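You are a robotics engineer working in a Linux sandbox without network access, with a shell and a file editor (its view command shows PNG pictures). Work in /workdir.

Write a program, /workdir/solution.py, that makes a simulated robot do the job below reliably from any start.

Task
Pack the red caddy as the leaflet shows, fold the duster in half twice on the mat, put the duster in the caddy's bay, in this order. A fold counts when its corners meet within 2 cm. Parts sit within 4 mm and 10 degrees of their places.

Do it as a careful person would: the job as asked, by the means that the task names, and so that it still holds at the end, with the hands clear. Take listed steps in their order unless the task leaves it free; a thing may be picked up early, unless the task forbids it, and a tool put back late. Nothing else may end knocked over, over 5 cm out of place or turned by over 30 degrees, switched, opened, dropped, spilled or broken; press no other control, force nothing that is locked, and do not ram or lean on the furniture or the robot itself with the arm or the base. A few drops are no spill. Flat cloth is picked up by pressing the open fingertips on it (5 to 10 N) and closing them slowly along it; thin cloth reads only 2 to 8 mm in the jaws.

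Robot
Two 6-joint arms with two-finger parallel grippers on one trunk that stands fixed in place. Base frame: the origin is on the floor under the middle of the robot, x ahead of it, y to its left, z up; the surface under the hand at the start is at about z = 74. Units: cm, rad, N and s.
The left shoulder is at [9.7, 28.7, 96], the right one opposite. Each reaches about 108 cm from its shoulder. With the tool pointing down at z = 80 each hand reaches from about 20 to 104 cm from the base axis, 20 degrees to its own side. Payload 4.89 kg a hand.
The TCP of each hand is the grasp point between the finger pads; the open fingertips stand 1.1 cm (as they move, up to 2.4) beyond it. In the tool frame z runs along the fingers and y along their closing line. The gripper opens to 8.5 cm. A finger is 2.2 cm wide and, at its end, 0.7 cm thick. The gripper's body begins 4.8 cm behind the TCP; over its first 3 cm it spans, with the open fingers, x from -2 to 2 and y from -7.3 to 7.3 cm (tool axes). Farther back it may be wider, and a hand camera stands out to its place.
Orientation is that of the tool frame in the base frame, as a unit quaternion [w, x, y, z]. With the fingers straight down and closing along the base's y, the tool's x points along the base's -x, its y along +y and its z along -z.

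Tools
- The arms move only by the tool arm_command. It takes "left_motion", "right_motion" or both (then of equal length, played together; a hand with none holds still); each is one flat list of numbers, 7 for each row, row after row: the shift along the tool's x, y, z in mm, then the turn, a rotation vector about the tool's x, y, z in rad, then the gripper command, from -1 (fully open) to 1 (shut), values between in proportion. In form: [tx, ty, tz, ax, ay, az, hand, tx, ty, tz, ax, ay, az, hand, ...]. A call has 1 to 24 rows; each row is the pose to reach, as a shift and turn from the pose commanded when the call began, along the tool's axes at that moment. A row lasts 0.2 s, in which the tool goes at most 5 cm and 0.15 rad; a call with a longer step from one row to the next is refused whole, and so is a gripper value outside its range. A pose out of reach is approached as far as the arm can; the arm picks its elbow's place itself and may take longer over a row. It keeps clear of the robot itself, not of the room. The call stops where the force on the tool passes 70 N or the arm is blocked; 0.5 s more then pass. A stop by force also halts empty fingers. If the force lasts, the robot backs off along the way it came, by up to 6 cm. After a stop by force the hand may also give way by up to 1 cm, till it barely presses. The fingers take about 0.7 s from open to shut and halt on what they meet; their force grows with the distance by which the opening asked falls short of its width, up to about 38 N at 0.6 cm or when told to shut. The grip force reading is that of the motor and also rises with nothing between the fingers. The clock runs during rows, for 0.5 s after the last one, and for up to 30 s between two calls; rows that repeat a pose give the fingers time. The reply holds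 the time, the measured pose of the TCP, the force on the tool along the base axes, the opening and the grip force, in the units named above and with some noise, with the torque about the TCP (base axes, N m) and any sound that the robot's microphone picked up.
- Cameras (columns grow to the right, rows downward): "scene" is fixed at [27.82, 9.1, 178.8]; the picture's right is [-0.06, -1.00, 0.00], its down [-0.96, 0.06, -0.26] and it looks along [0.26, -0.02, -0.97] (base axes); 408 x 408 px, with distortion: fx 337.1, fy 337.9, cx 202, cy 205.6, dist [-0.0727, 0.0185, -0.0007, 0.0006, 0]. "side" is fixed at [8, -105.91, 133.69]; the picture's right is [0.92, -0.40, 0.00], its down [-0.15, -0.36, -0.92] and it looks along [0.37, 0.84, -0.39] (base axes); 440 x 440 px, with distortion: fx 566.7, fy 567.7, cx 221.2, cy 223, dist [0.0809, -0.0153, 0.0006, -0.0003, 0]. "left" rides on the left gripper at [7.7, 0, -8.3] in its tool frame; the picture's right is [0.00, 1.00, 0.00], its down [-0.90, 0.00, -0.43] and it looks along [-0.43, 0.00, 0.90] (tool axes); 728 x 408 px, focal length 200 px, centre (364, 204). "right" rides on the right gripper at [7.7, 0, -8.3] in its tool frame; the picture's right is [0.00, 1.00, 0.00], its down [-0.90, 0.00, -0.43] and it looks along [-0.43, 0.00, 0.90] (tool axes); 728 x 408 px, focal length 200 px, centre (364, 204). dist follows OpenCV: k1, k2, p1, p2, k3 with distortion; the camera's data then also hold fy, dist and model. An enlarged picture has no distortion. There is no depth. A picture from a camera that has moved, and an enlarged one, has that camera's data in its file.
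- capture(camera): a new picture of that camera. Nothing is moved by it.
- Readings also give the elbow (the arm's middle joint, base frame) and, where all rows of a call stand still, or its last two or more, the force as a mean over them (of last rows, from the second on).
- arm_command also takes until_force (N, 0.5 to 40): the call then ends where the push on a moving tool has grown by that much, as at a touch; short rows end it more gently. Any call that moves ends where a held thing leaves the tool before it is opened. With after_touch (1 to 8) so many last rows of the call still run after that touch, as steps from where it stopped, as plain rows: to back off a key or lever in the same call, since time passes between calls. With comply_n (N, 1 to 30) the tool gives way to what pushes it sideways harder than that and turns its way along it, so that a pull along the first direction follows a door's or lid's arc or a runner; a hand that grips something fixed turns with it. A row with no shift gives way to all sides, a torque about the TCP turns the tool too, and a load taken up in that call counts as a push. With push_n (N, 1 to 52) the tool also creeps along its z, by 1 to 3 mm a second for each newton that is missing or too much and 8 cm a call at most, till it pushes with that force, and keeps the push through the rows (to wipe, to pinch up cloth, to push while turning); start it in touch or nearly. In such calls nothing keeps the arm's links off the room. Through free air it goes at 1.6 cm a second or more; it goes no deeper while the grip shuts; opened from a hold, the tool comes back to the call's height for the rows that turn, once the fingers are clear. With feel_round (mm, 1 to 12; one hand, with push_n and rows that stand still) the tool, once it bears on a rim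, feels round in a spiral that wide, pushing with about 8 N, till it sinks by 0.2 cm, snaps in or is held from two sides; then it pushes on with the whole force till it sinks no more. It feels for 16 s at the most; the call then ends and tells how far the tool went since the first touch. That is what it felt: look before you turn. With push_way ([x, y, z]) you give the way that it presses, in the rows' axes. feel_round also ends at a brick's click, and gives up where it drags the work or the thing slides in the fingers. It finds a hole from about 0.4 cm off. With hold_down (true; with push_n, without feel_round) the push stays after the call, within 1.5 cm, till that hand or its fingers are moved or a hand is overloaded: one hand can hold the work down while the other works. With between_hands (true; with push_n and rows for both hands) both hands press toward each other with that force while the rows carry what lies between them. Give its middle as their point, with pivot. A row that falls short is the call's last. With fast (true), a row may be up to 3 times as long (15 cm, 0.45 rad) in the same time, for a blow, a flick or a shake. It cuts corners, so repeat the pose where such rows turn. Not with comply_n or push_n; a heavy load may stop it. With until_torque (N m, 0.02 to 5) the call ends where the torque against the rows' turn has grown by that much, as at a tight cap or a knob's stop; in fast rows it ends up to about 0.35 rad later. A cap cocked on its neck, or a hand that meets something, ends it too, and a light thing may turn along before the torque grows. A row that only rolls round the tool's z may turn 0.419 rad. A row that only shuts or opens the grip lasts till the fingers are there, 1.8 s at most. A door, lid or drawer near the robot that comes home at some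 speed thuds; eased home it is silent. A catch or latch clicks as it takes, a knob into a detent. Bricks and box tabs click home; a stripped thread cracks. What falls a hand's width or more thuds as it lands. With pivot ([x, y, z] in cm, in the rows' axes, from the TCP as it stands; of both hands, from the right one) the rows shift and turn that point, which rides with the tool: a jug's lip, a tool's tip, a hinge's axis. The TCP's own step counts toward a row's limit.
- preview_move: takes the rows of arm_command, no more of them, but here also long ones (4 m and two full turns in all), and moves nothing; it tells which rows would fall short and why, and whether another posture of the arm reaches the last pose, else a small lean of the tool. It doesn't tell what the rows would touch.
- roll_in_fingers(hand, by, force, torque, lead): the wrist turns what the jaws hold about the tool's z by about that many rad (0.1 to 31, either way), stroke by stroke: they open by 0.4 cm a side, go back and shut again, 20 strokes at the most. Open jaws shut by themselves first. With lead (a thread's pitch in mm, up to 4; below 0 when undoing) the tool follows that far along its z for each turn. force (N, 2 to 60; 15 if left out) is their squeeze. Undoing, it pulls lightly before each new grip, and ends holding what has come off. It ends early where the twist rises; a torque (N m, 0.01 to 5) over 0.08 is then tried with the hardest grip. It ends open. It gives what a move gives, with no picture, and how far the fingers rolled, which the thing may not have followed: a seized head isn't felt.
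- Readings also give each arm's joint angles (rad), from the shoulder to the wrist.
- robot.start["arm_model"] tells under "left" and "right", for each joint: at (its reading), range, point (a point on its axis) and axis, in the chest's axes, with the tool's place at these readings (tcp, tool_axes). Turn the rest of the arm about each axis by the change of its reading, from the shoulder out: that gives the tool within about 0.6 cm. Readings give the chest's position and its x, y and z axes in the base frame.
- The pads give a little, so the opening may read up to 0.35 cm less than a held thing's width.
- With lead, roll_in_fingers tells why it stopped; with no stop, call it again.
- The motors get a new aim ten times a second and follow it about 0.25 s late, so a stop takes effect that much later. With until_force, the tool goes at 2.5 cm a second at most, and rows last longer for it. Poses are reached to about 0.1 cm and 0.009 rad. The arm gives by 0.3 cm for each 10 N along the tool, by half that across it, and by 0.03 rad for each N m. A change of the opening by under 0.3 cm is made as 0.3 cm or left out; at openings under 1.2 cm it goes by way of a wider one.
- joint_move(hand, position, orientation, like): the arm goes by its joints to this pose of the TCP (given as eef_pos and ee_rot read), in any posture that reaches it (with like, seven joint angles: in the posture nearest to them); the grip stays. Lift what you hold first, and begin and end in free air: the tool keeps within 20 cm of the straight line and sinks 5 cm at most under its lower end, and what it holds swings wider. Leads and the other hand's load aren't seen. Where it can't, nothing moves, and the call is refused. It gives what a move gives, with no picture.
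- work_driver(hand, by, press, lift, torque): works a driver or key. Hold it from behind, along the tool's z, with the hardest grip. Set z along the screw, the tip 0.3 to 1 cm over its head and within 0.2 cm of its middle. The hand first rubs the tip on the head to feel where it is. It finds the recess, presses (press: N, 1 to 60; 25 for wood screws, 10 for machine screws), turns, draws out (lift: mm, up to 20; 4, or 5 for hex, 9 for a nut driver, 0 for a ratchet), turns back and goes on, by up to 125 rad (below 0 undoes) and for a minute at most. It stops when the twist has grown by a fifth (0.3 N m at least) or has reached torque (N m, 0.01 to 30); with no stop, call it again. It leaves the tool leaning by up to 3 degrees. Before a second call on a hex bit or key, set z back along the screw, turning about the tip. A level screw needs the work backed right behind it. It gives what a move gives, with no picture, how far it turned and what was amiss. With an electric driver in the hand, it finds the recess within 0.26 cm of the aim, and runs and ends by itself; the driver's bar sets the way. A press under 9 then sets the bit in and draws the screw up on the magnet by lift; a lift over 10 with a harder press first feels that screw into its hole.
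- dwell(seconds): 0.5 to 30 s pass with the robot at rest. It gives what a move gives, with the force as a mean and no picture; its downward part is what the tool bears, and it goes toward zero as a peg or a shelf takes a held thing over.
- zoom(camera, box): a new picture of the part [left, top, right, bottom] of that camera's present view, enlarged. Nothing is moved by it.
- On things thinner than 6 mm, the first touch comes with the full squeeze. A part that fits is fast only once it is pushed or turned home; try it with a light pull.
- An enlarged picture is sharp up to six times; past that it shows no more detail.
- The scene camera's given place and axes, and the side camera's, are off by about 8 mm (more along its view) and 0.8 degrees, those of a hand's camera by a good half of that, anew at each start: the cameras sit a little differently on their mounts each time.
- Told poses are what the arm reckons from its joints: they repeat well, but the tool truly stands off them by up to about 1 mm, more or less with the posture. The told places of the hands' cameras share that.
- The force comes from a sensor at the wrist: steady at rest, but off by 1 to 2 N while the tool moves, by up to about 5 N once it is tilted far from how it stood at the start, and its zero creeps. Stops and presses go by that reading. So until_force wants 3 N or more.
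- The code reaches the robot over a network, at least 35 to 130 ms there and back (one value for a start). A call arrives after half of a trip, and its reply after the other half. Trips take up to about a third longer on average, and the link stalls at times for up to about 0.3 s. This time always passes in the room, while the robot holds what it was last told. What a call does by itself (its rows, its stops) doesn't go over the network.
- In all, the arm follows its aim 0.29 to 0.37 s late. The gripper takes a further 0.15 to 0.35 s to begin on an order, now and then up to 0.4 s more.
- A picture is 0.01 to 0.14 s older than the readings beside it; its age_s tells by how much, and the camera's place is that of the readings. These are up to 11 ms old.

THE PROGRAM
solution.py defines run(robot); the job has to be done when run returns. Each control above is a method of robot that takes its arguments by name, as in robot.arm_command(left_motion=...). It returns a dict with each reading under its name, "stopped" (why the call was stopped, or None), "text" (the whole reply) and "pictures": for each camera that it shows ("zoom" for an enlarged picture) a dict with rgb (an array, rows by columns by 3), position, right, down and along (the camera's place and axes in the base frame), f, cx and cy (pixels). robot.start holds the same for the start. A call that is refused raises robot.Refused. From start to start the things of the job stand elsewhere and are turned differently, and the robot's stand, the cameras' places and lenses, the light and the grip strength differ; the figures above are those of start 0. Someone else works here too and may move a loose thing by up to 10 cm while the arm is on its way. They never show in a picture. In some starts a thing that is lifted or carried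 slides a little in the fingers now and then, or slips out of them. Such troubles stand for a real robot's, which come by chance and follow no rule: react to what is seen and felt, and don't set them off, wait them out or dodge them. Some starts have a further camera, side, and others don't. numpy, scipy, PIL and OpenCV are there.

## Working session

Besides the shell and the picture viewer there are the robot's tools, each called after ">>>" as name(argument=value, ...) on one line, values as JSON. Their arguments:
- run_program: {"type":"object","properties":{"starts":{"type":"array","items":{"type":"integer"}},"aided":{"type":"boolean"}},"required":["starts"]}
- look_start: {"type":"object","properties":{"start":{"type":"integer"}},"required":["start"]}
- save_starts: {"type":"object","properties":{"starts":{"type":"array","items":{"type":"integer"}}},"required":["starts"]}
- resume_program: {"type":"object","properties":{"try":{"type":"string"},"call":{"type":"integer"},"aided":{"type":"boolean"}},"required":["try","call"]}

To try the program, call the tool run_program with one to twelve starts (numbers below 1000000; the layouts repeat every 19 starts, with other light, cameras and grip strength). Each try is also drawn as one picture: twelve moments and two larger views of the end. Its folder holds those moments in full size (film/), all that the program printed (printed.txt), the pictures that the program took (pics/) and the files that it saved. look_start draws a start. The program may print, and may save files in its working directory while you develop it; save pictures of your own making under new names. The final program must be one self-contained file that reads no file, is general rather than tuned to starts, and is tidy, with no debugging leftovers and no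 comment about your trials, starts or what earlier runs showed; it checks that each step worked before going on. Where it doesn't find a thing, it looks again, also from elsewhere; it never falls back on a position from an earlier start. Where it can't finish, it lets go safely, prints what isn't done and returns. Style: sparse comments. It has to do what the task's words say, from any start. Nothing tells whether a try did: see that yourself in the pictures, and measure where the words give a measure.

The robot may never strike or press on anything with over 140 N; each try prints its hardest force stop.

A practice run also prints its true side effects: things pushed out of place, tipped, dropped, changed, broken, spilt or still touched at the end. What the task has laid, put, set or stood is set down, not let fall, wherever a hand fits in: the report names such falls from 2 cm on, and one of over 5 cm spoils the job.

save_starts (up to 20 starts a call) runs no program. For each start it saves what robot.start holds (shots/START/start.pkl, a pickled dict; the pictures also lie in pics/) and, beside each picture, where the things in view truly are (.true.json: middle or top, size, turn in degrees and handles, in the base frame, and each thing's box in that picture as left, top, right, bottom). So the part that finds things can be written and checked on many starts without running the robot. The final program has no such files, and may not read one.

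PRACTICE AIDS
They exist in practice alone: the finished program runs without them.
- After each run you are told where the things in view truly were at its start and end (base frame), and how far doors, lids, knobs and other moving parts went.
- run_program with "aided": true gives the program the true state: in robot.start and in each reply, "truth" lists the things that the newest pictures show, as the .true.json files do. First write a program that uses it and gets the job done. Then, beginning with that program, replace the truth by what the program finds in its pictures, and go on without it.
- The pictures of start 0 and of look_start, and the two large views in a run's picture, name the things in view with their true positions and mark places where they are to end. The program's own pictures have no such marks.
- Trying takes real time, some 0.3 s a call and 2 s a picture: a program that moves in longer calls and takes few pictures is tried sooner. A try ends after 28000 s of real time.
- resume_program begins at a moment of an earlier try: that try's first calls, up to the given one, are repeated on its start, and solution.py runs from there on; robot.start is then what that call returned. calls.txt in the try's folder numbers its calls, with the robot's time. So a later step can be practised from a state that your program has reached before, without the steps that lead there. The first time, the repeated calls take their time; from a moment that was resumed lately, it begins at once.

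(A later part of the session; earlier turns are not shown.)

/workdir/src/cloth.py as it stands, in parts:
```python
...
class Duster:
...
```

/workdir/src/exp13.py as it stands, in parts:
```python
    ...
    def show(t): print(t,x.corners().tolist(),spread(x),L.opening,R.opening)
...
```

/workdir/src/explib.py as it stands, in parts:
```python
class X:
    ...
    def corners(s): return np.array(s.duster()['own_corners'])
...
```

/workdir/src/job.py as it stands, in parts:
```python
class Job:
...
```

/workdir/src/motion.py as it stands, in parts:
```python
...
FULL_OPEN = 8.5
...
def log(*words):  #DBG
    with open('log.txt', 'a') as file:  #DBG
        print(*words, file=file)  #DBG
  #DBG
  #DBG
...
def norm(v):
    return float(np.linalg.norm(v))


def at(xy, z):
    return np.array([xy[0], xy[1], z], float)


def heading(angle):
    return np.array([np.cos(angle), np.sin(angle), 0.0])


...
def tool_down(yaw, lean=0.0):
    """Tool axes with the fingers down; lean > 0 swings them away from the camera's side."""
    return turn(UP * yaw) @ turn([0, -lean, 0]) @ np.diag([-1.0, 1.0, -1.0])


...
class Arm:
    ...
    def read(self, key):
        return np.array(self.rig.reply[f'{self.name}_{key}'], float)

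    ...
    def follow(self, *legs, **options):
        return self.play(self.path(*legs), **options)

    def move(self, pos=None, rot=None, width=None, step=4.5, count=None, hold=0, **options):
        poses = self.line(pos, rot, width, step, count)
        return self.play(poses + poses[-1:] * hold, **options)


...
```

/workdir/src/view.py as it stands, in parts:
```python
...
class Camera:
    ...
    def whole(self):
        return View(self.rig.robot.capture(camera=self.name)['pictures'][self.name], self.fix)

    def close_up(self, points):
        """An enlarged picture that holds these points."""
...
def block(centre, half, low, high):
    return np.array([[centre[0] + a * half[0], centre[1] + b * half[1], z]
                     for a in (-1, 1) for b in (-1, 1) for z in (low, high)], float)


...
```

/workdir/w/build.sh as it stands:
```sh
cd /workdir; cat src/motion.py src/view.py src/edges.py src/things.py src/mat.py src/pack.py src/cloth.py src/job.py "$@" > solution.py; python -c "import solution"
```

```bash
cd /workdir; for d in runs/016_start{0,10,11,14,18,2,3,6,7}; do echo "$d $(head -n 2 $d/printed.txt | cut -c1-150 | tr '\n' ' ')"; done; for d in runs/015_start*; do echo "$d $(cat $d/printed.txt | cut -c1-120 | tr '\n' ' ')"; done | cut -c1-260; for r in 017 018 019; do cut -c1-170 runs/${r}_start7/printed.txt | head -12; done
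```

```text
runs/016_start0 [356, '02', 335, '23', 714] lay 0 X fold1 424 [3.0, 3.1] 
runs/016_start10 [290, '12', 695, '03', 722] lay 2 V fold1 291 [0.8, 2.5] 
runs/016_start11 [317, '02', 357, '01', 670, '23', 741] lay 1 X fold1 378 [2.0, 2.9] 
runs/016_start14 [285, '02', 303, '02', 319, '23', 658, '03', 672, '23', 698, '01', 705] lay 2 X fold1 356 [0.4, 0.9] 
runs/016_start18 [240, '02', 350, '12', 745] lay 0 Y fold1 388 [0.4, 1.0] 
runs/016_start2 [326, '02', 328, '01', 342, '12', 338, '02', 339, '12', 354, '01', 716] lay 2 X fold1 349 [1.3, 2.2] 
runs/016_start3 [262, '02', 377, '03', 740] lay 0 Y fold1 362 [1.3, 2.4] 
runs/016_start6 [238, '03', 723] lay 2 Y fold1 346 [2.2, 2.5] 
runs/016_start7 [299, '02', 360, '12', 749] lay 0 V fold1 390 [1.5, 1.8] 
runs/015_start0 [278, '02', 347, '03', 354, '02', 299, '12', 713] var 1 fold1 381 [1.3, 1.4] fold2 196 [3.6, 8.3, 8.4, 8.5, 11.8, 13.3] bay [3.0, 4.6, 13.1, 15.5, 15.6, 17.9] 
runs/015_start10 [353, '02', 352, '01', 562, '12', 734] var 0 fold1 376 [1.5, 2.8] fold2 223 [3.8, 8.2, 8.3, 9.4, 9.9, 12.9] bay [4.7, 10.0, 13.5, 14.5, 16.2, 19.0] 
runs/015_start11 [274, '02', 310, '12', 743] var 1 fold1 386 [1.9, 2.5] fold2 186 [3.3, 9.3, 9.7, 11.4, 11.9, 14.3] bay [12.4, 13.2, 15.5, 23.0, 24.6, 29.5] 
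runs/015_start12 [263, '02', 330, '03', 695] var 1 fold1 328 [2.1, 2.5] fold2 197 [3.8, 9.4, 9.6, 9.9, 11.8, 15.3] bay [5.2, 18.1, 21.1, 25.1, 25.3, 25.9] 
runs/015_start14 [319, '02', 322, '01', 727] var 0 fold1 386 [0.7, 1.7] fold2 198 [1.3, 1.7, 2.9, 3.0, 3.2, 3.3] bay [1.5, 2.6, 3.6, 3.7, 6.1, 6.2] 
runs/015_start2 [286, '02', 332, '03', 719] var 0 fold1 361 [1.4, 2.9] fold2 186 [2.6, 2.6, 2.8, 4.1, 4.6, 5.0] bay [1.7, 2.7, 4.1, 5.4, 5.5, 6.0] 
runs/015_start3 [258, '02', 369, '03', 753] var 0 fold1 390 [2.2, 2.3] fold2 215 [1.4, 5.6, 6.7, 7.4, 9.7, 11.1] bay [2.7, 5.3, 15.9, 17.5, 18.4, 20.2] 
runs/015_start6 [213, '03', 735] var 1 fold1 60 [1.3, 4.4] no fold 2 
runs/015_start7 [301, '03', 232, '23', 232, '03', 671, '12', 760] var 1 fold1 386 [0.4, 2.2] fold2 211 [3.0, 9.1, 10.1, 10.1, 12.8, 14.6] bay [7.3, 9.0, 9.2, 14.0, 18.1, 22.9] 
runs/015_start8 [243, '02', 447, '01', 734] var 0 fold1 258 [0.9, 1.4] no fold 2 
flat [[46.9, 14.8, 74.6], [73.3, 15.0, 74.6], [75.3, -11.0, 76.1], [48.3, -12.0, 74.6]] [26.1, 26.4, 26.8, 27.1, 36.8, 38.4]
pressed [[46.9, 14.8, 74.6], [73.3, 15.0, 74.6], [75.6, -11.4, 74.6], [48.3, -12.0, 74.6]] [26.4, 26.5, 26.8, 27.3, 36.8, 38.9]
pat [[46.9, 14.8, 74.6], [73.3, 15.0, 74.6], [75.5, -11.3, 75.5], [48.3, -12.0, 74.6]] [26.4, 26.4, 26.8, 27.2, 36.8, 38.7]
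[[74.1, 15.9], [46.9, 15.2], [48.0, -12.0], [75.3, -11.6]]
0.23 0.83
   lifted [[61.7, 20.8, 80.1], [60.7, 19.8, 80.5], [42.6, 0.1, 80.7], [42.6, 1.1, 80.2]] [1.1, 1.5, 26.0, 26.8, 27.4, 28.2]
   laid [0.23, 0.23] [[66.0, 16.6, 74.6], [65.6, 14.5, 74.9], [46.2, -3.7, 74.6], [46.5, -2.7, 74.7]] [1.0, 2.2, 25.7, 26.6, 27.4, 28.4]
fold1 [[66.0, 16.5, 74.6], [65.5, 14.4, 74.9], [46.2, -3.8, 74.6], [46.5, -2.7, 74.6]] [1.1, 2.2, 25.6, 26.5, 27.4, 28.4]
   lifted [[78.8, 3.7, 80.1], [77.9, 2.9, 80.4], [60.2, -17.1, 80.2], [59.8, -15.9, 80.2]] [1.2, 1.3, 26.1, 26.7, 27.3, 27.9]
   laid [0.29, 0.31] [[74.4, 8.2, 74.6], [73.8, 7.3, 74.9], [54.8, -12.0, 74.9], [54.8, -11.3, 74.7]] [0.7, 1.1, 26.6, 27.1, 27.6, 28.1]
fold1 [(1, 0), (2, 3)] [[74.4, 8.2, 74.6], [73.8, 7.3, 74.9], [54.8, -12.0, 74.9], [54.8, -11.3, 74.7]] [0.7, 1.1, 26.6, 27.1, 27.6, 28.1]
   slid F [-0.8 -1.3  3. ] [[74.4, 8.3, 74.6], [74.1, 8.3, 74.7], [56.4, -12.0, 74.8], [54.8, -11.3, 74.6]] [0.3, 1.8, 26.9, 27.1, 27.5, 27.7]
nudged [0.6 0.9] [[74.4, 8.3, 74.6], [74.1, 8.4, 74.8], [56.4, -12.0, 74.8], [54.8, -11.3, 74.6]] [0.4, 1.8, 27.0, 27.1, 27.6, 27.7]
   slid F [ 1.5 -1.2  1.8] [[74.4, 8.2, 74.6], [73.9, 8.0, 74.8], [54.6, -11.2, 75.5], [54.8, -11.3, 74.8]] [0.6, 0.7, 27.2, 27.2, 27.6, 27.7]
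nudged [-1.6  0.7] [[74.4, 8.2, 74.6], [73.9, 8.0, 74.8], [54.9, -11.6, 75.0], [54.8, -11.3, 74.8]] [0.4, 0.6, 27.2, 27.3, 27.6, 27.8]
apex [[74.5, 8.3, 74.6], [73.8, 7.7, 74.9], [64.2, -1.7, 84.3], [64.0, -1.6, 83.5]] [0.8, 1.0, 16.0, 16.4, 17.0, 17.3]
down [[74.5, 8.3, 74.6], [73.8, 7.7, 74.9], [70.4, 4.5, 77.9], [69.9, 4.4, 77.2]] [0.9, 1.0, 5.5, 5.6, 6.5, 6.6]
open [[74.5, 8.3, 74.6], [73.8, 7.7, 74.9], [73.0, 5.6, 77.7], [71.4, 5.1, 77.3]] [1.0, 1.7, 3.6, 4.3, 4.4, 5.2]
swept [[74.5, 8.3, 74.6], [73.9, 7.8, 74.8], [74.2, 7.6, 76.7], [72.5, 6.5, 76.8]] [0.8, 1.9, 2.0, 2.2, 2.8, 3.5]
fold2 [[74.5, 8.3, 74.6], [73.9, 7.8, 74.8], [74.1, 7.6, 76.7], [72.5, 6.5, 76.8]] [0.8, 1.9, 1.9, 2.2, 2.8, 3.5]
width 13.53 len 27.94
drawn [[73.8, 8.2, 74.6], [73.0, 8.0, 74.8], [55.1, -11.0, 75.2], [55.1, -11.1, 74.9]] [0.3, 0.8, 26.1, 26.2, 26.8, 26.9]
hem 0.21 [[73.7, 8.2, 74.6], [72.7, 7.2, 74.8], [56.3, -10.7, 75.1], [55.2, -11.0, 74.8]] [1.2, 1.4, 24.3, 25.2, 25.7, 26.7]
back [[73.7, 8.2, 74.6], [72.7, 6.9, 74.7], [56.6, -11.0, 75.1], [55.2, -11.1, 74.7]] [1.5, 1.6, 24.1, 25.1, 25.7, 26.7]
crease 0.29 [[72.6, 9.8, 74.6], [71.5, 8.3, 74.8], [55.4, -9.6, 75.1], [54.3, -10.1, 74.9]] [1.2, 1.9, 24.1, 25.2, 25.9, 27.0]
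   lifted [[75.2, 0.9, 75.9], [74.7, -1.9, 79.4], [70.0, -1.8, 78.8], [71.6, 1.5, 75.6]] [3.7, 4.5, 4.7, 4.9, 6.0, 6.5]
   laid [0.29, 0.21] [[70.7, 1.4, 75.2], [67.6, -1.4, 74.6], [67.0, -2.3, 74.6], [70.6, 2.4, 74.6]] [1.1, 1.2, 4.2, 4.8, 5.3, 5.9]
fold2 211 [[70.7, 1.4, 75.3], [67.6, -1.4, 74.6], [67.1, -2.3, 74.6], [70.6, 2.4, 74.6]] [1.0, 1.2, 4.2, 4.8, 5.2, 5.9]
carry 0.47 [[70.3, 0.9, 75.5], [67.1, -1.5, 74.7], [66.9, -2.4, 74.6], [70.6, 2.3, 74.6]] [0.9, 1.7, 4.1, 4.8, 5.2, 6.0]
   lifted [[62.5, -34.2, 77.8], [62.0, -35.7, 81.6], [58.3, -35.8, 80.5], [59.2, -32.2, 77.1]] [3.9, 3.9, 4.1, 5.0, 5.2, 6.4]
   laid [0.44] [[60.2, -34.2, 76.3], [56.4, -35.7, 76.0], [55.0, -35.8, 74.5], [58.7, -32.4, 74.5]] [2.1, 3.0, 4.1, 4.3, 5.0, 5.7]
bay [[60.3, -34.4, 76.1], [56.5, -35.8, 75.8], [55.0, -35.8, 74.5], [58.7, -32.4, 74.5]] [2.0, 3.0, 4.1, 4.3, 5.0, 5.7]
```

```bash
cd /workdir; cat > src/dbg.py <<'E'


import pickle
def _truth(s): return {t['name']: t for t in s.rig.reply.get('truth', [])}
def _corners(s):
    d=_truth(s).get('duster'); return np.array(d['own_corners'],float) if d else None
def _spread(s):
    c=_corners(s)
    if c is None: return None
    return np.sort(np.linalg.norm(c[:,None]-c,axis=2)[np.triu_indices(4,1)]).round(1).tolist()
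def _show(s,tag):
    d=_truth(s).get('duster') or {}
    log(tag,'t',s.rig.reply['clock'],d.get('own_corners'),d.get('lies_open'),_spread(s))
def _rel(s,a):
    c=_corners(s)
    if c is None: return ''
    d=c-(a.read('eef_pos')+a.rot[:,2]*2.4)
    return [(i,(a.rot.T@d[i]).round(1).tolist()) for i in range(4) if norm(d[i])<5]
REC=[]
def _keep(s,tag,view,**more):
    pic={k:v for k,v in view.picture.items() if k!='rgb'}
    pic['png']=cv2.imencode('.png',view.rgb)[1]
    REC.append(dict(tag=tag,pic=pic,origin=view.origin,axes=view.axes,c=_corners(s),t=s.rig.reply['clock'],mat=s.mat,caddy=s.caddy,**more))
    pickle.dump(REC,open('rec.pkl','wb'))
Job.corners,Job.spread,Job.show,Job.rel,Job.keep=_corners,_spread,_show,_rel,_keep
def from_truth(robot):
    job=Job(robot); job.scene.whole(); T=_truth(job)
    job.mat=np.r_[T['mat']['top'][:2],np.radians(T['mat']['yaw']+90)]
    c=T['breakdown caddy']; job.caddy=np.r_[c['centre'][:2],np.radians(c['yaw']+90)]
    for a in (job.rig.left,job.rig.right): a.width=a.opening
    return job
E
cat > src/e1.py <<'E'

def run(robot):
    job=from_truth(robot); d=Duster(job); R=job.rig.right; cam=job.hand_camera
    def nudge(p,shift,rot,press=0.12):
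        a=R
        a.follow(dict(pos=at(a.pos,max(a.pos[2],84))),dict(pos=at(p,84),rot=rot,width=0),dict(pos=at(p,78.8),step=2.5))
        a.move(at(p,76.4),step=0.3,until_force=3); z=a.pos[2]-press
        a.follow(dict(pos=at(p,z)),dict(pos=at(p+shift,z),step=0.5),dict(count=2)); job.show('slid')
        a.follow(dict(pos=at(p+shift,84),step=1.5))
    def views(tag):
        c=job.corners(); p=c[2:].mean(0)
        for yaw,lean,back,h in ((np.pi/2,0,-7.7,6),(np.pi/2,0,0,5),(np.pi/2,0.4,-3,7),(np.pi/2,0.7,-5,7),(np.pi/4,0.4,-3,7),(-np.pi/2,0,-4,6)):
            R.follow(dict(pos=at(R.pos,84)),dict(pos=at(p-back*heading(yaw),74.5+h),rot=tool_down(yaw,lean),width=FULL_OPEN),dict(count=2))
            job.keep(tag,cam.close_up(block(p,(4,4),74.5,75)))
    nudge(np.array([55.0,-7.5]),np.array([0.3,1.5]),tool_down(np.pi/2))
    views('a')
E
sh w/build.sh src/dbg.py src/e1.py; grep -n "" runs/018_start7/calls.txt | sed -n 70,76p
```

```text
70:70 219.6 s arm_command
71:71 224.1 s arm_command
72:72 226.6 s arm_command
73:73 229.4 s arm_command
74:74 229.5 s zoom
75:75 235.6 s arm_command
76:76 237.1 s arm_command
```

>>> resume_program(try="018_start7", call=74, aided=true)

```text
start 7: the program ran to its end; ended at 254 s after 19 calls; force stops 0; side effects: none; picture: runs/033_start7/film.png
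truly, at the start (base frame, cm): breakdown caddy middle [61.5, -28.5, 75.3], turned -90.0 degrees; chain lube can middle [71.0, -8.5, 79.4], turned -90.0 degrees; brake fluid bottle middle [71.0, 13.5, 78.4], turned -90.0 degrees; bulb carton middle [71.0, 2.5, 77.3], turned -90.0 degrees; patch tin middle [60.5, 2.5, 75.7], turned -90.0 degrees; fuse carton middle [50.5, -8.5, 75.6], turned -90.0 degrees; tape roll middle [60.5, 13.5, 75.4], turned -90.0 degrees; spark plug carton middle [60.5, -8.5, 75.6], turned -90.0 degrees; box spanner middle [50.5, 7.5, 75.5], turned -90.0 degrees; duster middle [77.4, 34.6, 76.0], its own corners [[70.3, 40.4, 75.8], [75.2, 34.4, 74.3], [72.9, 29.0, 74.1], [83.1, 41.6, 74.1]], 24% lying open; mat top [60.5, 2.5, 74.5], turned -90.0 degrees; caddy's bay top [52.9, -28.5, 74.3], turned -90.0 degrees; rubber mat middle [60.5, 2.5, 74.2], turned -90.0 degrees
truly, at the end (base frame, cm): breakdown caddy middle [61.5, -28.5, 75.3], turned -90.0 degrees; chain lube can middle [76.0, -22.3, 80.3], turned -90.0 degrees; brake fluid bottle middle [76.1, -28.5, 79.3], turned -90.0 degrees; bulb carton middle [76.2, -34.7, 78.2], turned -90.0 degrees; patch tin middle [70.0, -22.3, 76.6], turned -91.0 degrees; fuse carton middle [70.0, -28.7, 76.5], turned -90.0 degrees; tape roll middle [70.1, -34.8, 76.3], turned -90.0 degrees; spark plug carton middle [64.4, -23.9, 76.5], turned -90.0 degrees; box spanner middle [64.5, -33.4, 76.9], turned -90.0 degrees; duster middle [60.2, 2.6, 74.8], its own corners [[74.4, 8.3, 74.6], [73.8, 7.3, 74.9], [55.0, -11.3, 75.4], [54.8, -11.3, 74.9]], 49% lying open; mat top [60.5, 2.5, 74.5], turned -90.0 degrees; caddy's bay top [52.9, -28.5, 74.3], turned -90.0 degrees; rubber mat middle [60.5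, 2.5, 74.2], turned -90.0 degrees; leaflet middle [91.4, -4.9, 87.3], turned -89.0 degrees
```

```bash
cd /workdir; ls; ls runs | tail -5; ls runs/033_start7 runs/033_start7/pics; wc -l src/*.py; cat src/e1.py; cat src/dbg.py
```

```text
pics
runs
shots
solution.py
src
start0
w
032_start29
032_start30
032_start4
032_start9
033_start7
runs/033_start7:
calls.txt
film
film.png
log.txt
pics
printed.txt
rec.pkl
solution.py

runs/033_start7/pics:
102_zoom.json
102_zoom.png
103_scene.json
103_scene.png
104_right.json
104_right.png
105_scene.json
105_scene.png
111_zoom.json
111_zoom.png
114_zoom.json
114_zoom.png
116_zoom.json
116_zoom.png
118_zoom.json
118_zoom.png
120_zoom.json
120_zoom.png
122_zoom.json
122_zoom.png
   275 src/cloth.py
    31 src/dbg.py
    16 src/e1.py
   106 src/edges.py
    29 src/exp1.py
    27 src/exp10.py
    29 src/exp11.py
    48 src/exp12.py
    17 src/exp13.py
    83 src/exp14.py
    51 src/exp2.py
    24 src/exp3.py
    38 src/exp4.py
    42 src/exp5.py
    27 src/exp6.py
    30 src/exp7.py
    61 src/exp8.py
    53 src/exp9.py
   100 src/explib.py
    32 src/explib2.py
    33 src/explib3.py
    20 src/explib4.py
    38 src/explib5.py
    68 src/job.py
    84 src/mat.py
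   220 src/motion.py
   381 src/pack.py
    14 src/pack0.py
   171 src/things.py
   153 src/things_old.py
   117 src/view.py
  2418 total

def run(robot):
    job=from_truth(robot); d=Duster(job); R=job.rig.right; cam=job.hand_camera
    def nudge(p,shift,rot,press=0.12):
        a=R
        a.follow(dict(pos=at(a.pos,max(a.pos[2],84))),dict(pos=at(p,84),rot=rot,width=0),dict(pos=at(p,78.8),step=2.5))
        a.move(at(p,76.4),step=0.3,until_force=3); z=a.pos[2]-press
        a.follow(dict(pos=at(p,z)),dict(pos=at(p+shift,z),step=0.5),dict(count=2)); job.show('slid')
        a.follow(dict(pos=at(p+shift,84),step=1.5))
    def views(tag):
        c=job.corners(); p=c[2:].mean(0)
        for yaw,lean,back,h in ((np.pi/2,0,-7.7,6),(np.pi/2,0,0,5),(np.pi/2,0.4,-3,7),(np.pi/2,0.7,-5,7),(np.pi/4,0.4,-3,7),(-np.pi/2,0,-4,6)):
            R.follow(dict(pos=at(R.pos,84)),dict(pos=at(p-back*heading(yaw),74.5+h),rot=tool_down(yaw,lean),width=FULL_OPEN),dict(count=2))
            job.keep(tag,cam.close_up(block(p,(4,4),74.5,75)))
    nudge(np.array([55.0,-7.5]),np.array([0.3,1.5]),tool_down(np.pi/2))
    views('a')


import pickle
def _truth(s): return {t['name']: t for t in s.rig.reply.get('truth', [])}
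def _corners(s):
    d=_truth(s).get('duster'); return np.array(d['own_corners'],float) if d else None
def _spread(s):
    c=_corners(s)
    if c is None: return None
    return np.sort(np.linalg.norm(c[:,None]-c,axis=2)[np.triu_indices(4,1)]).round(1).tolist()
def _show(s,tag):
    d=_truth(s).get('duster') or {}
    log(tag,'t',s.rig.reply['clock'],d.get('own_corners'),d.get('lies_open'),_spread(s))
def _rel(s,a):
    c=_corners(s)
    if c is None: return ''
    d=c-(a.read('eef_pos')+a.rot[:,2]*2.4)
    return [(i,(a.rot.T@d[i]).round(1).tolist()) for i in range(4) if norm(d[i])<5]
REC=[]
def _keep(s,tag,view,**more):
    pic={k:v for k,v in view.picture.items() if k!='rgb'}
    pic['png']=cv2.imencode('.png',view.rgb)[1]
    REC.append(dict(tag=tag,pic=pic,origin=view.origin,axes=view.axes,c=_corners(s),t=s.rig.reply['clock'],mat=s.mat,caddy=s.caddy,**more))
    pickle.dump(REC,open('rec.pkl','wb'))
Job.corners,Job.spread,Job.show,Job.rel,Job.keep=_corners,_spread,_show,_rel,_keep
def from_truth(robot):
    job=Job(robot); job.scene.whole(); T=_truth(job)
    job.mat=np.r_[T['mat']['top'][:2],np.radians(T['mat']['yaw']+90)]
    c=T['breakdown caddy']; job.caddy=np.r_[c['centre'][:2],np.radians(c['yaw']+90)]
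    for a in (job.rig.left,job.rig.right): a.width=a.opening
    return job
```

```bash
cd /workdir; cat src/motion.py src/view.py
```

```text
from functools import cached_property, lru_cache
from itertools import product

import numpy as np
import cv2
from scipy.ndimage import gaussian_filter1d, maximum_filter1d
from scipy.optimize import least_squares
from scipy.spatial.transform import Rotation
from scipy.stats import theilslopes

UP = np.array([0.0, 0.0, 1.0])
FULL_OPEN = 8.5
ARM_LENGTH, WRIST_OFFSET, WRIST_LINK, WRIST_TO_TCP = 81.7, 13.4, 10.0, 24.2


def log(*words):  #DBG
    with open('log.txt', 'a') as file:  #DBG
        print(*words, file=file)  #DBG
  #DBG
  #DBG
class Failed(Exception):
    pass


def unit(v):
    v = np.asarray(v, float)
    return v / max(np.linalg.norm(v), 1e-9)


def norm(v):
    return float(np.linalg.norm(v))


def at(xy, z):
    return np.array([xy[0], xy[1], z], float)


def heading(angle):
    return np.array([np.cos(angle), np.sin(angle), 0.0])


def bearing(v):
    return float(np.arctan2(v[1], v[0]))


def wrap(angle, period=2 * np.pi):
    return (angle + period / 2) % period - period / 2


def turn(rotvec):
    return Rotation.from_rotvec(rotvec).as_matrix()


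def rotvec(matrix):
    return Rotation.from_matrix(matrix).as_rotvec()


def tool_down(yaw, lean=0.0):
    """Tool axes with the fingers down; lean > 0 swings them away from the camera's side."""
    return turn(UP * yaw) @ turn([0, -lean, 0]) @ np.diag([-1.0, 1.0, -1.0])


def tip_length(opening):
    """How far the fingertips stand beyond the TCP."""
    return np.sqrt(5.715 ** 2 - (opening / 2 - 0.5) ** 2) - 3.28


class Arm:
    def __init__(self, rig, name):
        self.rig, self.name = rig, name
        self.width = FULL_OPEN
        self.side = 1 if name == 'left' else -1
        joints = np.array(rig.reply['arm_model'][name]['point'], float)
        self.shoulder = joints[0] + rig.reply['chest position']
        self.sync()

    def read(self, key):
        return np.array(self.rig.reply[f'{self.name}_{key}'], float)

    def measured(self):
        w, x, y, z = self.read('ee_rot')
        return self.read('eef_pos'), Rotation.from_quat([x, y, z, w]).as_matrix()

    def sync(self):
        self.pos, self.rot = self.measured()

    @property
    def opening(self):
        return float(self.read('opening'))

    def radial(self, pos):
        """Bearing of the arm's plane when the wrist is over pos."""
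        out = (pos - self.shoulder)[:2]
        return bearing(out) + self.side * np.arcsin(min(1, WRIST_OFFSET / norm(out)))

    def slack(self, pos, rot):
        """Reach to spare at this tool pose."""
        wrist = pos - WRIST_TO_TCP * rot[:, 2]
        across = heading(self.radial(wrist) + np.pi / 2)
        span = wrist - WRIST_LINK * unit(np.cross(rot[:, 2], across)) - self.shoulder
        return ARM_LENGTH - norm(span - across * (span @ across))

    def within_reach(self, pos, rot, spare=2.0):
        pos = np.array(pos, float)
        for _ in range(80):
            if self.slack(pos, rot) >= spare:
                break
            pos -= at(unit((pos - self.shoulder)[:2]), 0)
        return pos

    def roll(self, pos, rot):
        """Turn of the wrist's last joint from its middle."""
        wrist = pos - WRIST_TO_TCP * rot[:, 2]
        link = unit(np.cross(rot[:, 2], heading(self.radial(wrist) + np.pi / 2)))
        return float(np.arctan2(link @ rot[:, 1], -link @ rot[:, 0]))

    def leaning(self, tip, rot, spare=2.0, most=1.2):
        """The pose that holds the shut fingertips at `tip`, leaned outward as far as the reach asks."""
        axis = heading(self.radial(tip) - np.pi / 2)
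        for lean in np.arange(0, most, 0.04):
            leaned = turn(axis * lean) @ rot
            pos = tip - leaned[:, 2] * tip_length(0)
            if self.slack(pos, leaned) >= spare:
                break
        return dict(pos=pos, rot=leaned)

    def hull(self, pos, rot):
        """Balls (x, y, z, radius) that cover the hand, its camera, the wrist and the forearm."""
        x, y, z = rot.T
        wrist = pos - WRIST_TO_TCP * z
        across = heading(self.radial(wrist) + np.pi / 2)
        knee = wrist - WRIST_LINK * unit(np.cross(z, across))
        cuff = knee + self.side * WRIST_OFFSET * across
        span = cuff - self.shoulder
        rise = np.sqrt(max(41 ** 2 - span @ span / 4, 0))
        elbow = self.shoulder + span * 0.52 + rise * unit(np.cross(span, across))
        rods = [(pos + 1.5 * z, pos - 4 * z, 2.0), (pos - 7 * z - 3.5 * y, pos - 7 * z + 3.5 * y, 2.7),
                (pos - 9 * z, wrist - 2 * z, 4.4), (pos + 7.7 * x - 9.5 * z, pos + 4 * x - 13 * z, 2.7),
                (wrist, knee, 4.5), (knee, cuff, 5.5), (cuff, elbow, 5.5)]
        return np.array([[*(a + (b - a) * t), radius] for a, b, radius in rods
                         for t in np.linspace(0, 1, int(norm(b - a) / radius) + 2)])

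    def rows(self, poses):
        out = []
        for pos, rot, width in poses:
            out += [*(10 * self.rot.T @ (pos - self.pos)), *rotvec(self.rot.T @ rot),
                    np.clip(1 - 2 * width / FULL_OPEN, -1, 1)]
        return [round(float(v), 5) for v in out]

    def line(self, pos=None, rot=None, width=None, step=4.5, count=None, start=None):
        p0, r0, w0 = start or (self.pos, self.rot, self.width)
        p1 = p0 if pos is None else np.asarray(pos, float)
        r1 = r0 if rot is None else rot
        w1 = w0 if width is None else width
        roll = 0.0
        if norm(rotvec(r0.T @ r1)) > 1.5:
            roll = self.roll(p1, r1) - self.roll(p0, r0)
        swing = rotvec(r0.T @ r1 @ turn(-UP * roll))
        count = max(count or 1, int(np.ceil(max(norm(p1 - p0) / step, (norm(swing) + abs(roll)) / 0.145))))
        return [(p0 + (p1 - p0) * t, r0 @ turn(swing * t) @ turn(UP * roll * t), w0 + (w1 - w0) * t)
                for t in np.arange(1, count + 1) / count]

    def play(self, poses, **options):
        return self.rig.play({self: poses}, **options)

    def path(self, *legs):
        poses = []
        for leg in legs:
            poses += self.line(**leg, start=poses[-1] if poses else None)
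        return poses

    def follow(self, *legs, **options):
        return self.play(self.path(*legs), **options)

    def move(self, pos=None, rot=None, width=None, step=4.5, count=None, hold=0, **options):
        poses = self.line(pos, rot, width, step, count)
        return self.play(poses + poses[-1:] * hold, **options)


class Rig:
    def __init__(self, robot):
        self.robot = robot
        self.reply = robot.start
        self.left, self.right = Arm(self, 'left'), Arm(self, 'right')

    def clearance(self, left, right):
        a, b = self.left.hull(*left[:2]), self.right.hull(*right[:2])
        return float((np.linalg.norm(a[:, None, :3] - b[:, :3], axis=2) - a[:, None, 3] - b[:, 3]).min())

    def in_step(self, legs):
        """Poses for several arms that pass each of their legs at the same time."""
        plans = {arm: [] for arm in legs}
        for stage in zip(*legs.values()):
            starts = [poses[-1] if poses else None for poses in plans.values()]
            count = max(len(arm.line(**leg, start=start)) for arm, leg, start in zip(legs, stage, starts))
            for arm, leg, start in zip(legs, stage, starts):
                plans[arm] += arm.line(**{**leg, 'count': count}, start=start)
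        return plans

    def together(self, legs, **options):
        return self.play(self.in_step(legs), **options)

    def play(self, plans, **options):
        length = max(map(len, plans.values()))
        plans = {arm: poses + poses[-1:] * (length - len(poses)) for arm, poses in plans.items()}
        for first in range(0, length, 24):
            chunk = {arm: poses[first:first + 24] for arm, poses in plans.items()}
            motions = {f'{arm.name}_motion': arm.rows(poses) for arm, poses in chunk.items()}
            self.reply = self.robot.arm_command(**motions, **options)
            stopped = self.reply['stopped']
            for arm, poses in chunk.items():
                arm.pos, arm.rot, arm.width = poses[-1]
                if norm(arm.read('eef_pos') - arm.pos) > 0.8 and norm(arm.read('contact_force')) < 10:
                    stopped = stopped or 'short of its aim'
            if stopped or 'push_n' in options:
                for arm in chunk:
                    arm.sync()
            if stopped:
                return stopped
        return None


class View:
    """A picture with its camera; `fix` is a small turn and shift in the camera's own axes."""

    def __init__(self, picture, fix=np.zeros(6)):
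        self.picture, self.rgb = picture, picture['rgb']
        axes = np.array([picture['right'], picture['down'], picture['along']], float).T
        self.axes = axes @ turn(fix[:3])
        self.origin = np.array(picture['position'], float) + axes @ fix[3:]
        self.focal = np.array([picture['f'], picture.get('fy', picture['f'])])
        self.centre = np.array([picture['cx'], picture['cy']]) - 0.5
        self.dist = np.array(picture.get('dist', np.zeros(5)), float)
        self.size = np.array(self.rgb.shape[1::-1])

    @cached_property
    def tones(self):
        return cv2.GaussianBlur(np.log(self.rgb.astype(np.float32) + 40), (0, 0), 1.0)

    def distort(self, p):
        k1, k2, p1, p2, k3 = self.dist
        x, y = p[..., 0], p[..., 1]
        r2 = np.minimum(x * x + y * y, 2.0)
        gain = 1 + r2 * (k1 + r2 * (k2 + r2 * k3))
        return np.stack([x * gain + 2 * p1 * x * y + p2 * (r2 + 2 * x * x),
                         y * gain + p1 * (r2 + 2 * y * y) + 2 * p2 * x * y], -1)

    def project(self, points):
        local = (np.asarray(points, float) - self.origin) @ self.axes
        p = local[..., :2] / np.maximum(local[..., 2:], 1e-3)
        return (self.distort(p) if self.dist.any() else p) * self.focal + self.centre

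    def rays(self, pixels):
        seen = p = (np.asarray(pixels, float) - self.centre) / self.focal
        for _ in range(5 if self.dist.any() else 0):
            p = p + seen - self.distort(p)
        return np.concatenate([p, np.ones_like(p[..., :1])], -1) @ self.axes.T

    def on_level(self, pixels, z):
        rays = self.rays(pixels)
        return self.origin + rays * ((z - self.origin[2]) / np.minimum(rays[..., 2:], -1e-3))


def sample(image, pixels):
    pixels = np.asarray(pixels, np.float32)
    flat = pixels.reshape(-1, pixels.shape[-2], 2)
    values = cv2.remap(image, flat[..., 0], flat[..., 1], cv2.INTER_LINEAR, borderMode=cv2.BORDER_REPLICATE)
    return values.reshape(pixels.shape[:-1] + image.shape[2:])


def in_picture(view, pixels, margin=2):
    return ((pixels > margin) & (pixels < view.size - 1 - margin)).all(-1)


def outside(points, size):
    """Signed distance from a rectangle (two sizes) or a circle (one size) about the origin."""
    if len(size) == 1:
        return np.linalg.norm(points, axis=-1) - size[0] / 2
    q = np.abs(points) - np.array(size) / 2
    return np.linalg.norm(np.maximum(q, 0), axis=-1) + np.minimum(q.max(-1), 0)


class Camera:
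    def __init__(self, rig, name, arm=None):
        self.rig, self.name, self.arm = rig, name, arm
        self.first = rig.robot.start['pictures'].get(name) or rig.robot.capture(camera=name)['pictures'][name]
        self.fix = np.zeros(6)
        if arm:
            pos, rot = arm.measured()
            self.mount = {key: rot.T @ self.first[key] for key in ('right', 'down', 'along')}
            self.offset = rot.T @ (self.first['position'] - pos)

    def present(self):
        picture = dict(self.first)
        if self.arm:
            pos, rot = self.arm.measured()
            picture.update({key: rot @ axis for key, axis in self.mount.items()}, position=pos + rot @ self.offset)
        return View(picture, self.fix)

    def whole(self):
        return View(self.rig.robot.capture(camera=self.name)['pictures'][self.name], self.fix)

    def close_up(self, points):
        """An enlarged picture that holds these points."""
        view = self.present()
        pixels = np.clip(view.project(points), 0, view.size)
        low, high = pixels.min(0), pixels.max(0)
        share = max(((high - low) / view.size).max(), 1 / 6)
        if share > 0.9:
            return self.whole()
        half = view.size * share / 2
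        middle = np.clip((low + high) / 2, half, view.size - half)
        box = [int(round(v)) for v in (*(middle - half), *(middle + half))]
        return View(self.rig.robot.zoom(camera=self.name, box=box)['pictures']['zoom'], self.fix)


def place(pose, points):
    """From the flat frame (x, y, yaw) of a thing to the base frame."""
    points = np.array(points, float)
    c, s = np.cos(pose[2]), np.sin(pose[2])
    points[..., :2] = points[..., :2] @ np.array([[c, s], [-s, c]]) + pose[:2]
    return points


def local(pose, points):
    c, s = np.cos(pose[2]), np.sin(pose[2])
    return (np.asarray(points, float)[..., :2] - pose[:2]) @ np.array([[c, -s], [s, c]])


def block(centre, half, low, high):
    return np.array([[centre[0] + a * half[0], centre[1] + b * half[1], z]
                     for a in (-1, 1) for b in (-1, 1) for z in (low, high)], float)


def room_left(points, obstacles):
    return min(float(np.maximum(outside(local(pose, points), size), points[..., 2] - top).min())
               for pose, size, top in obstacles)
```

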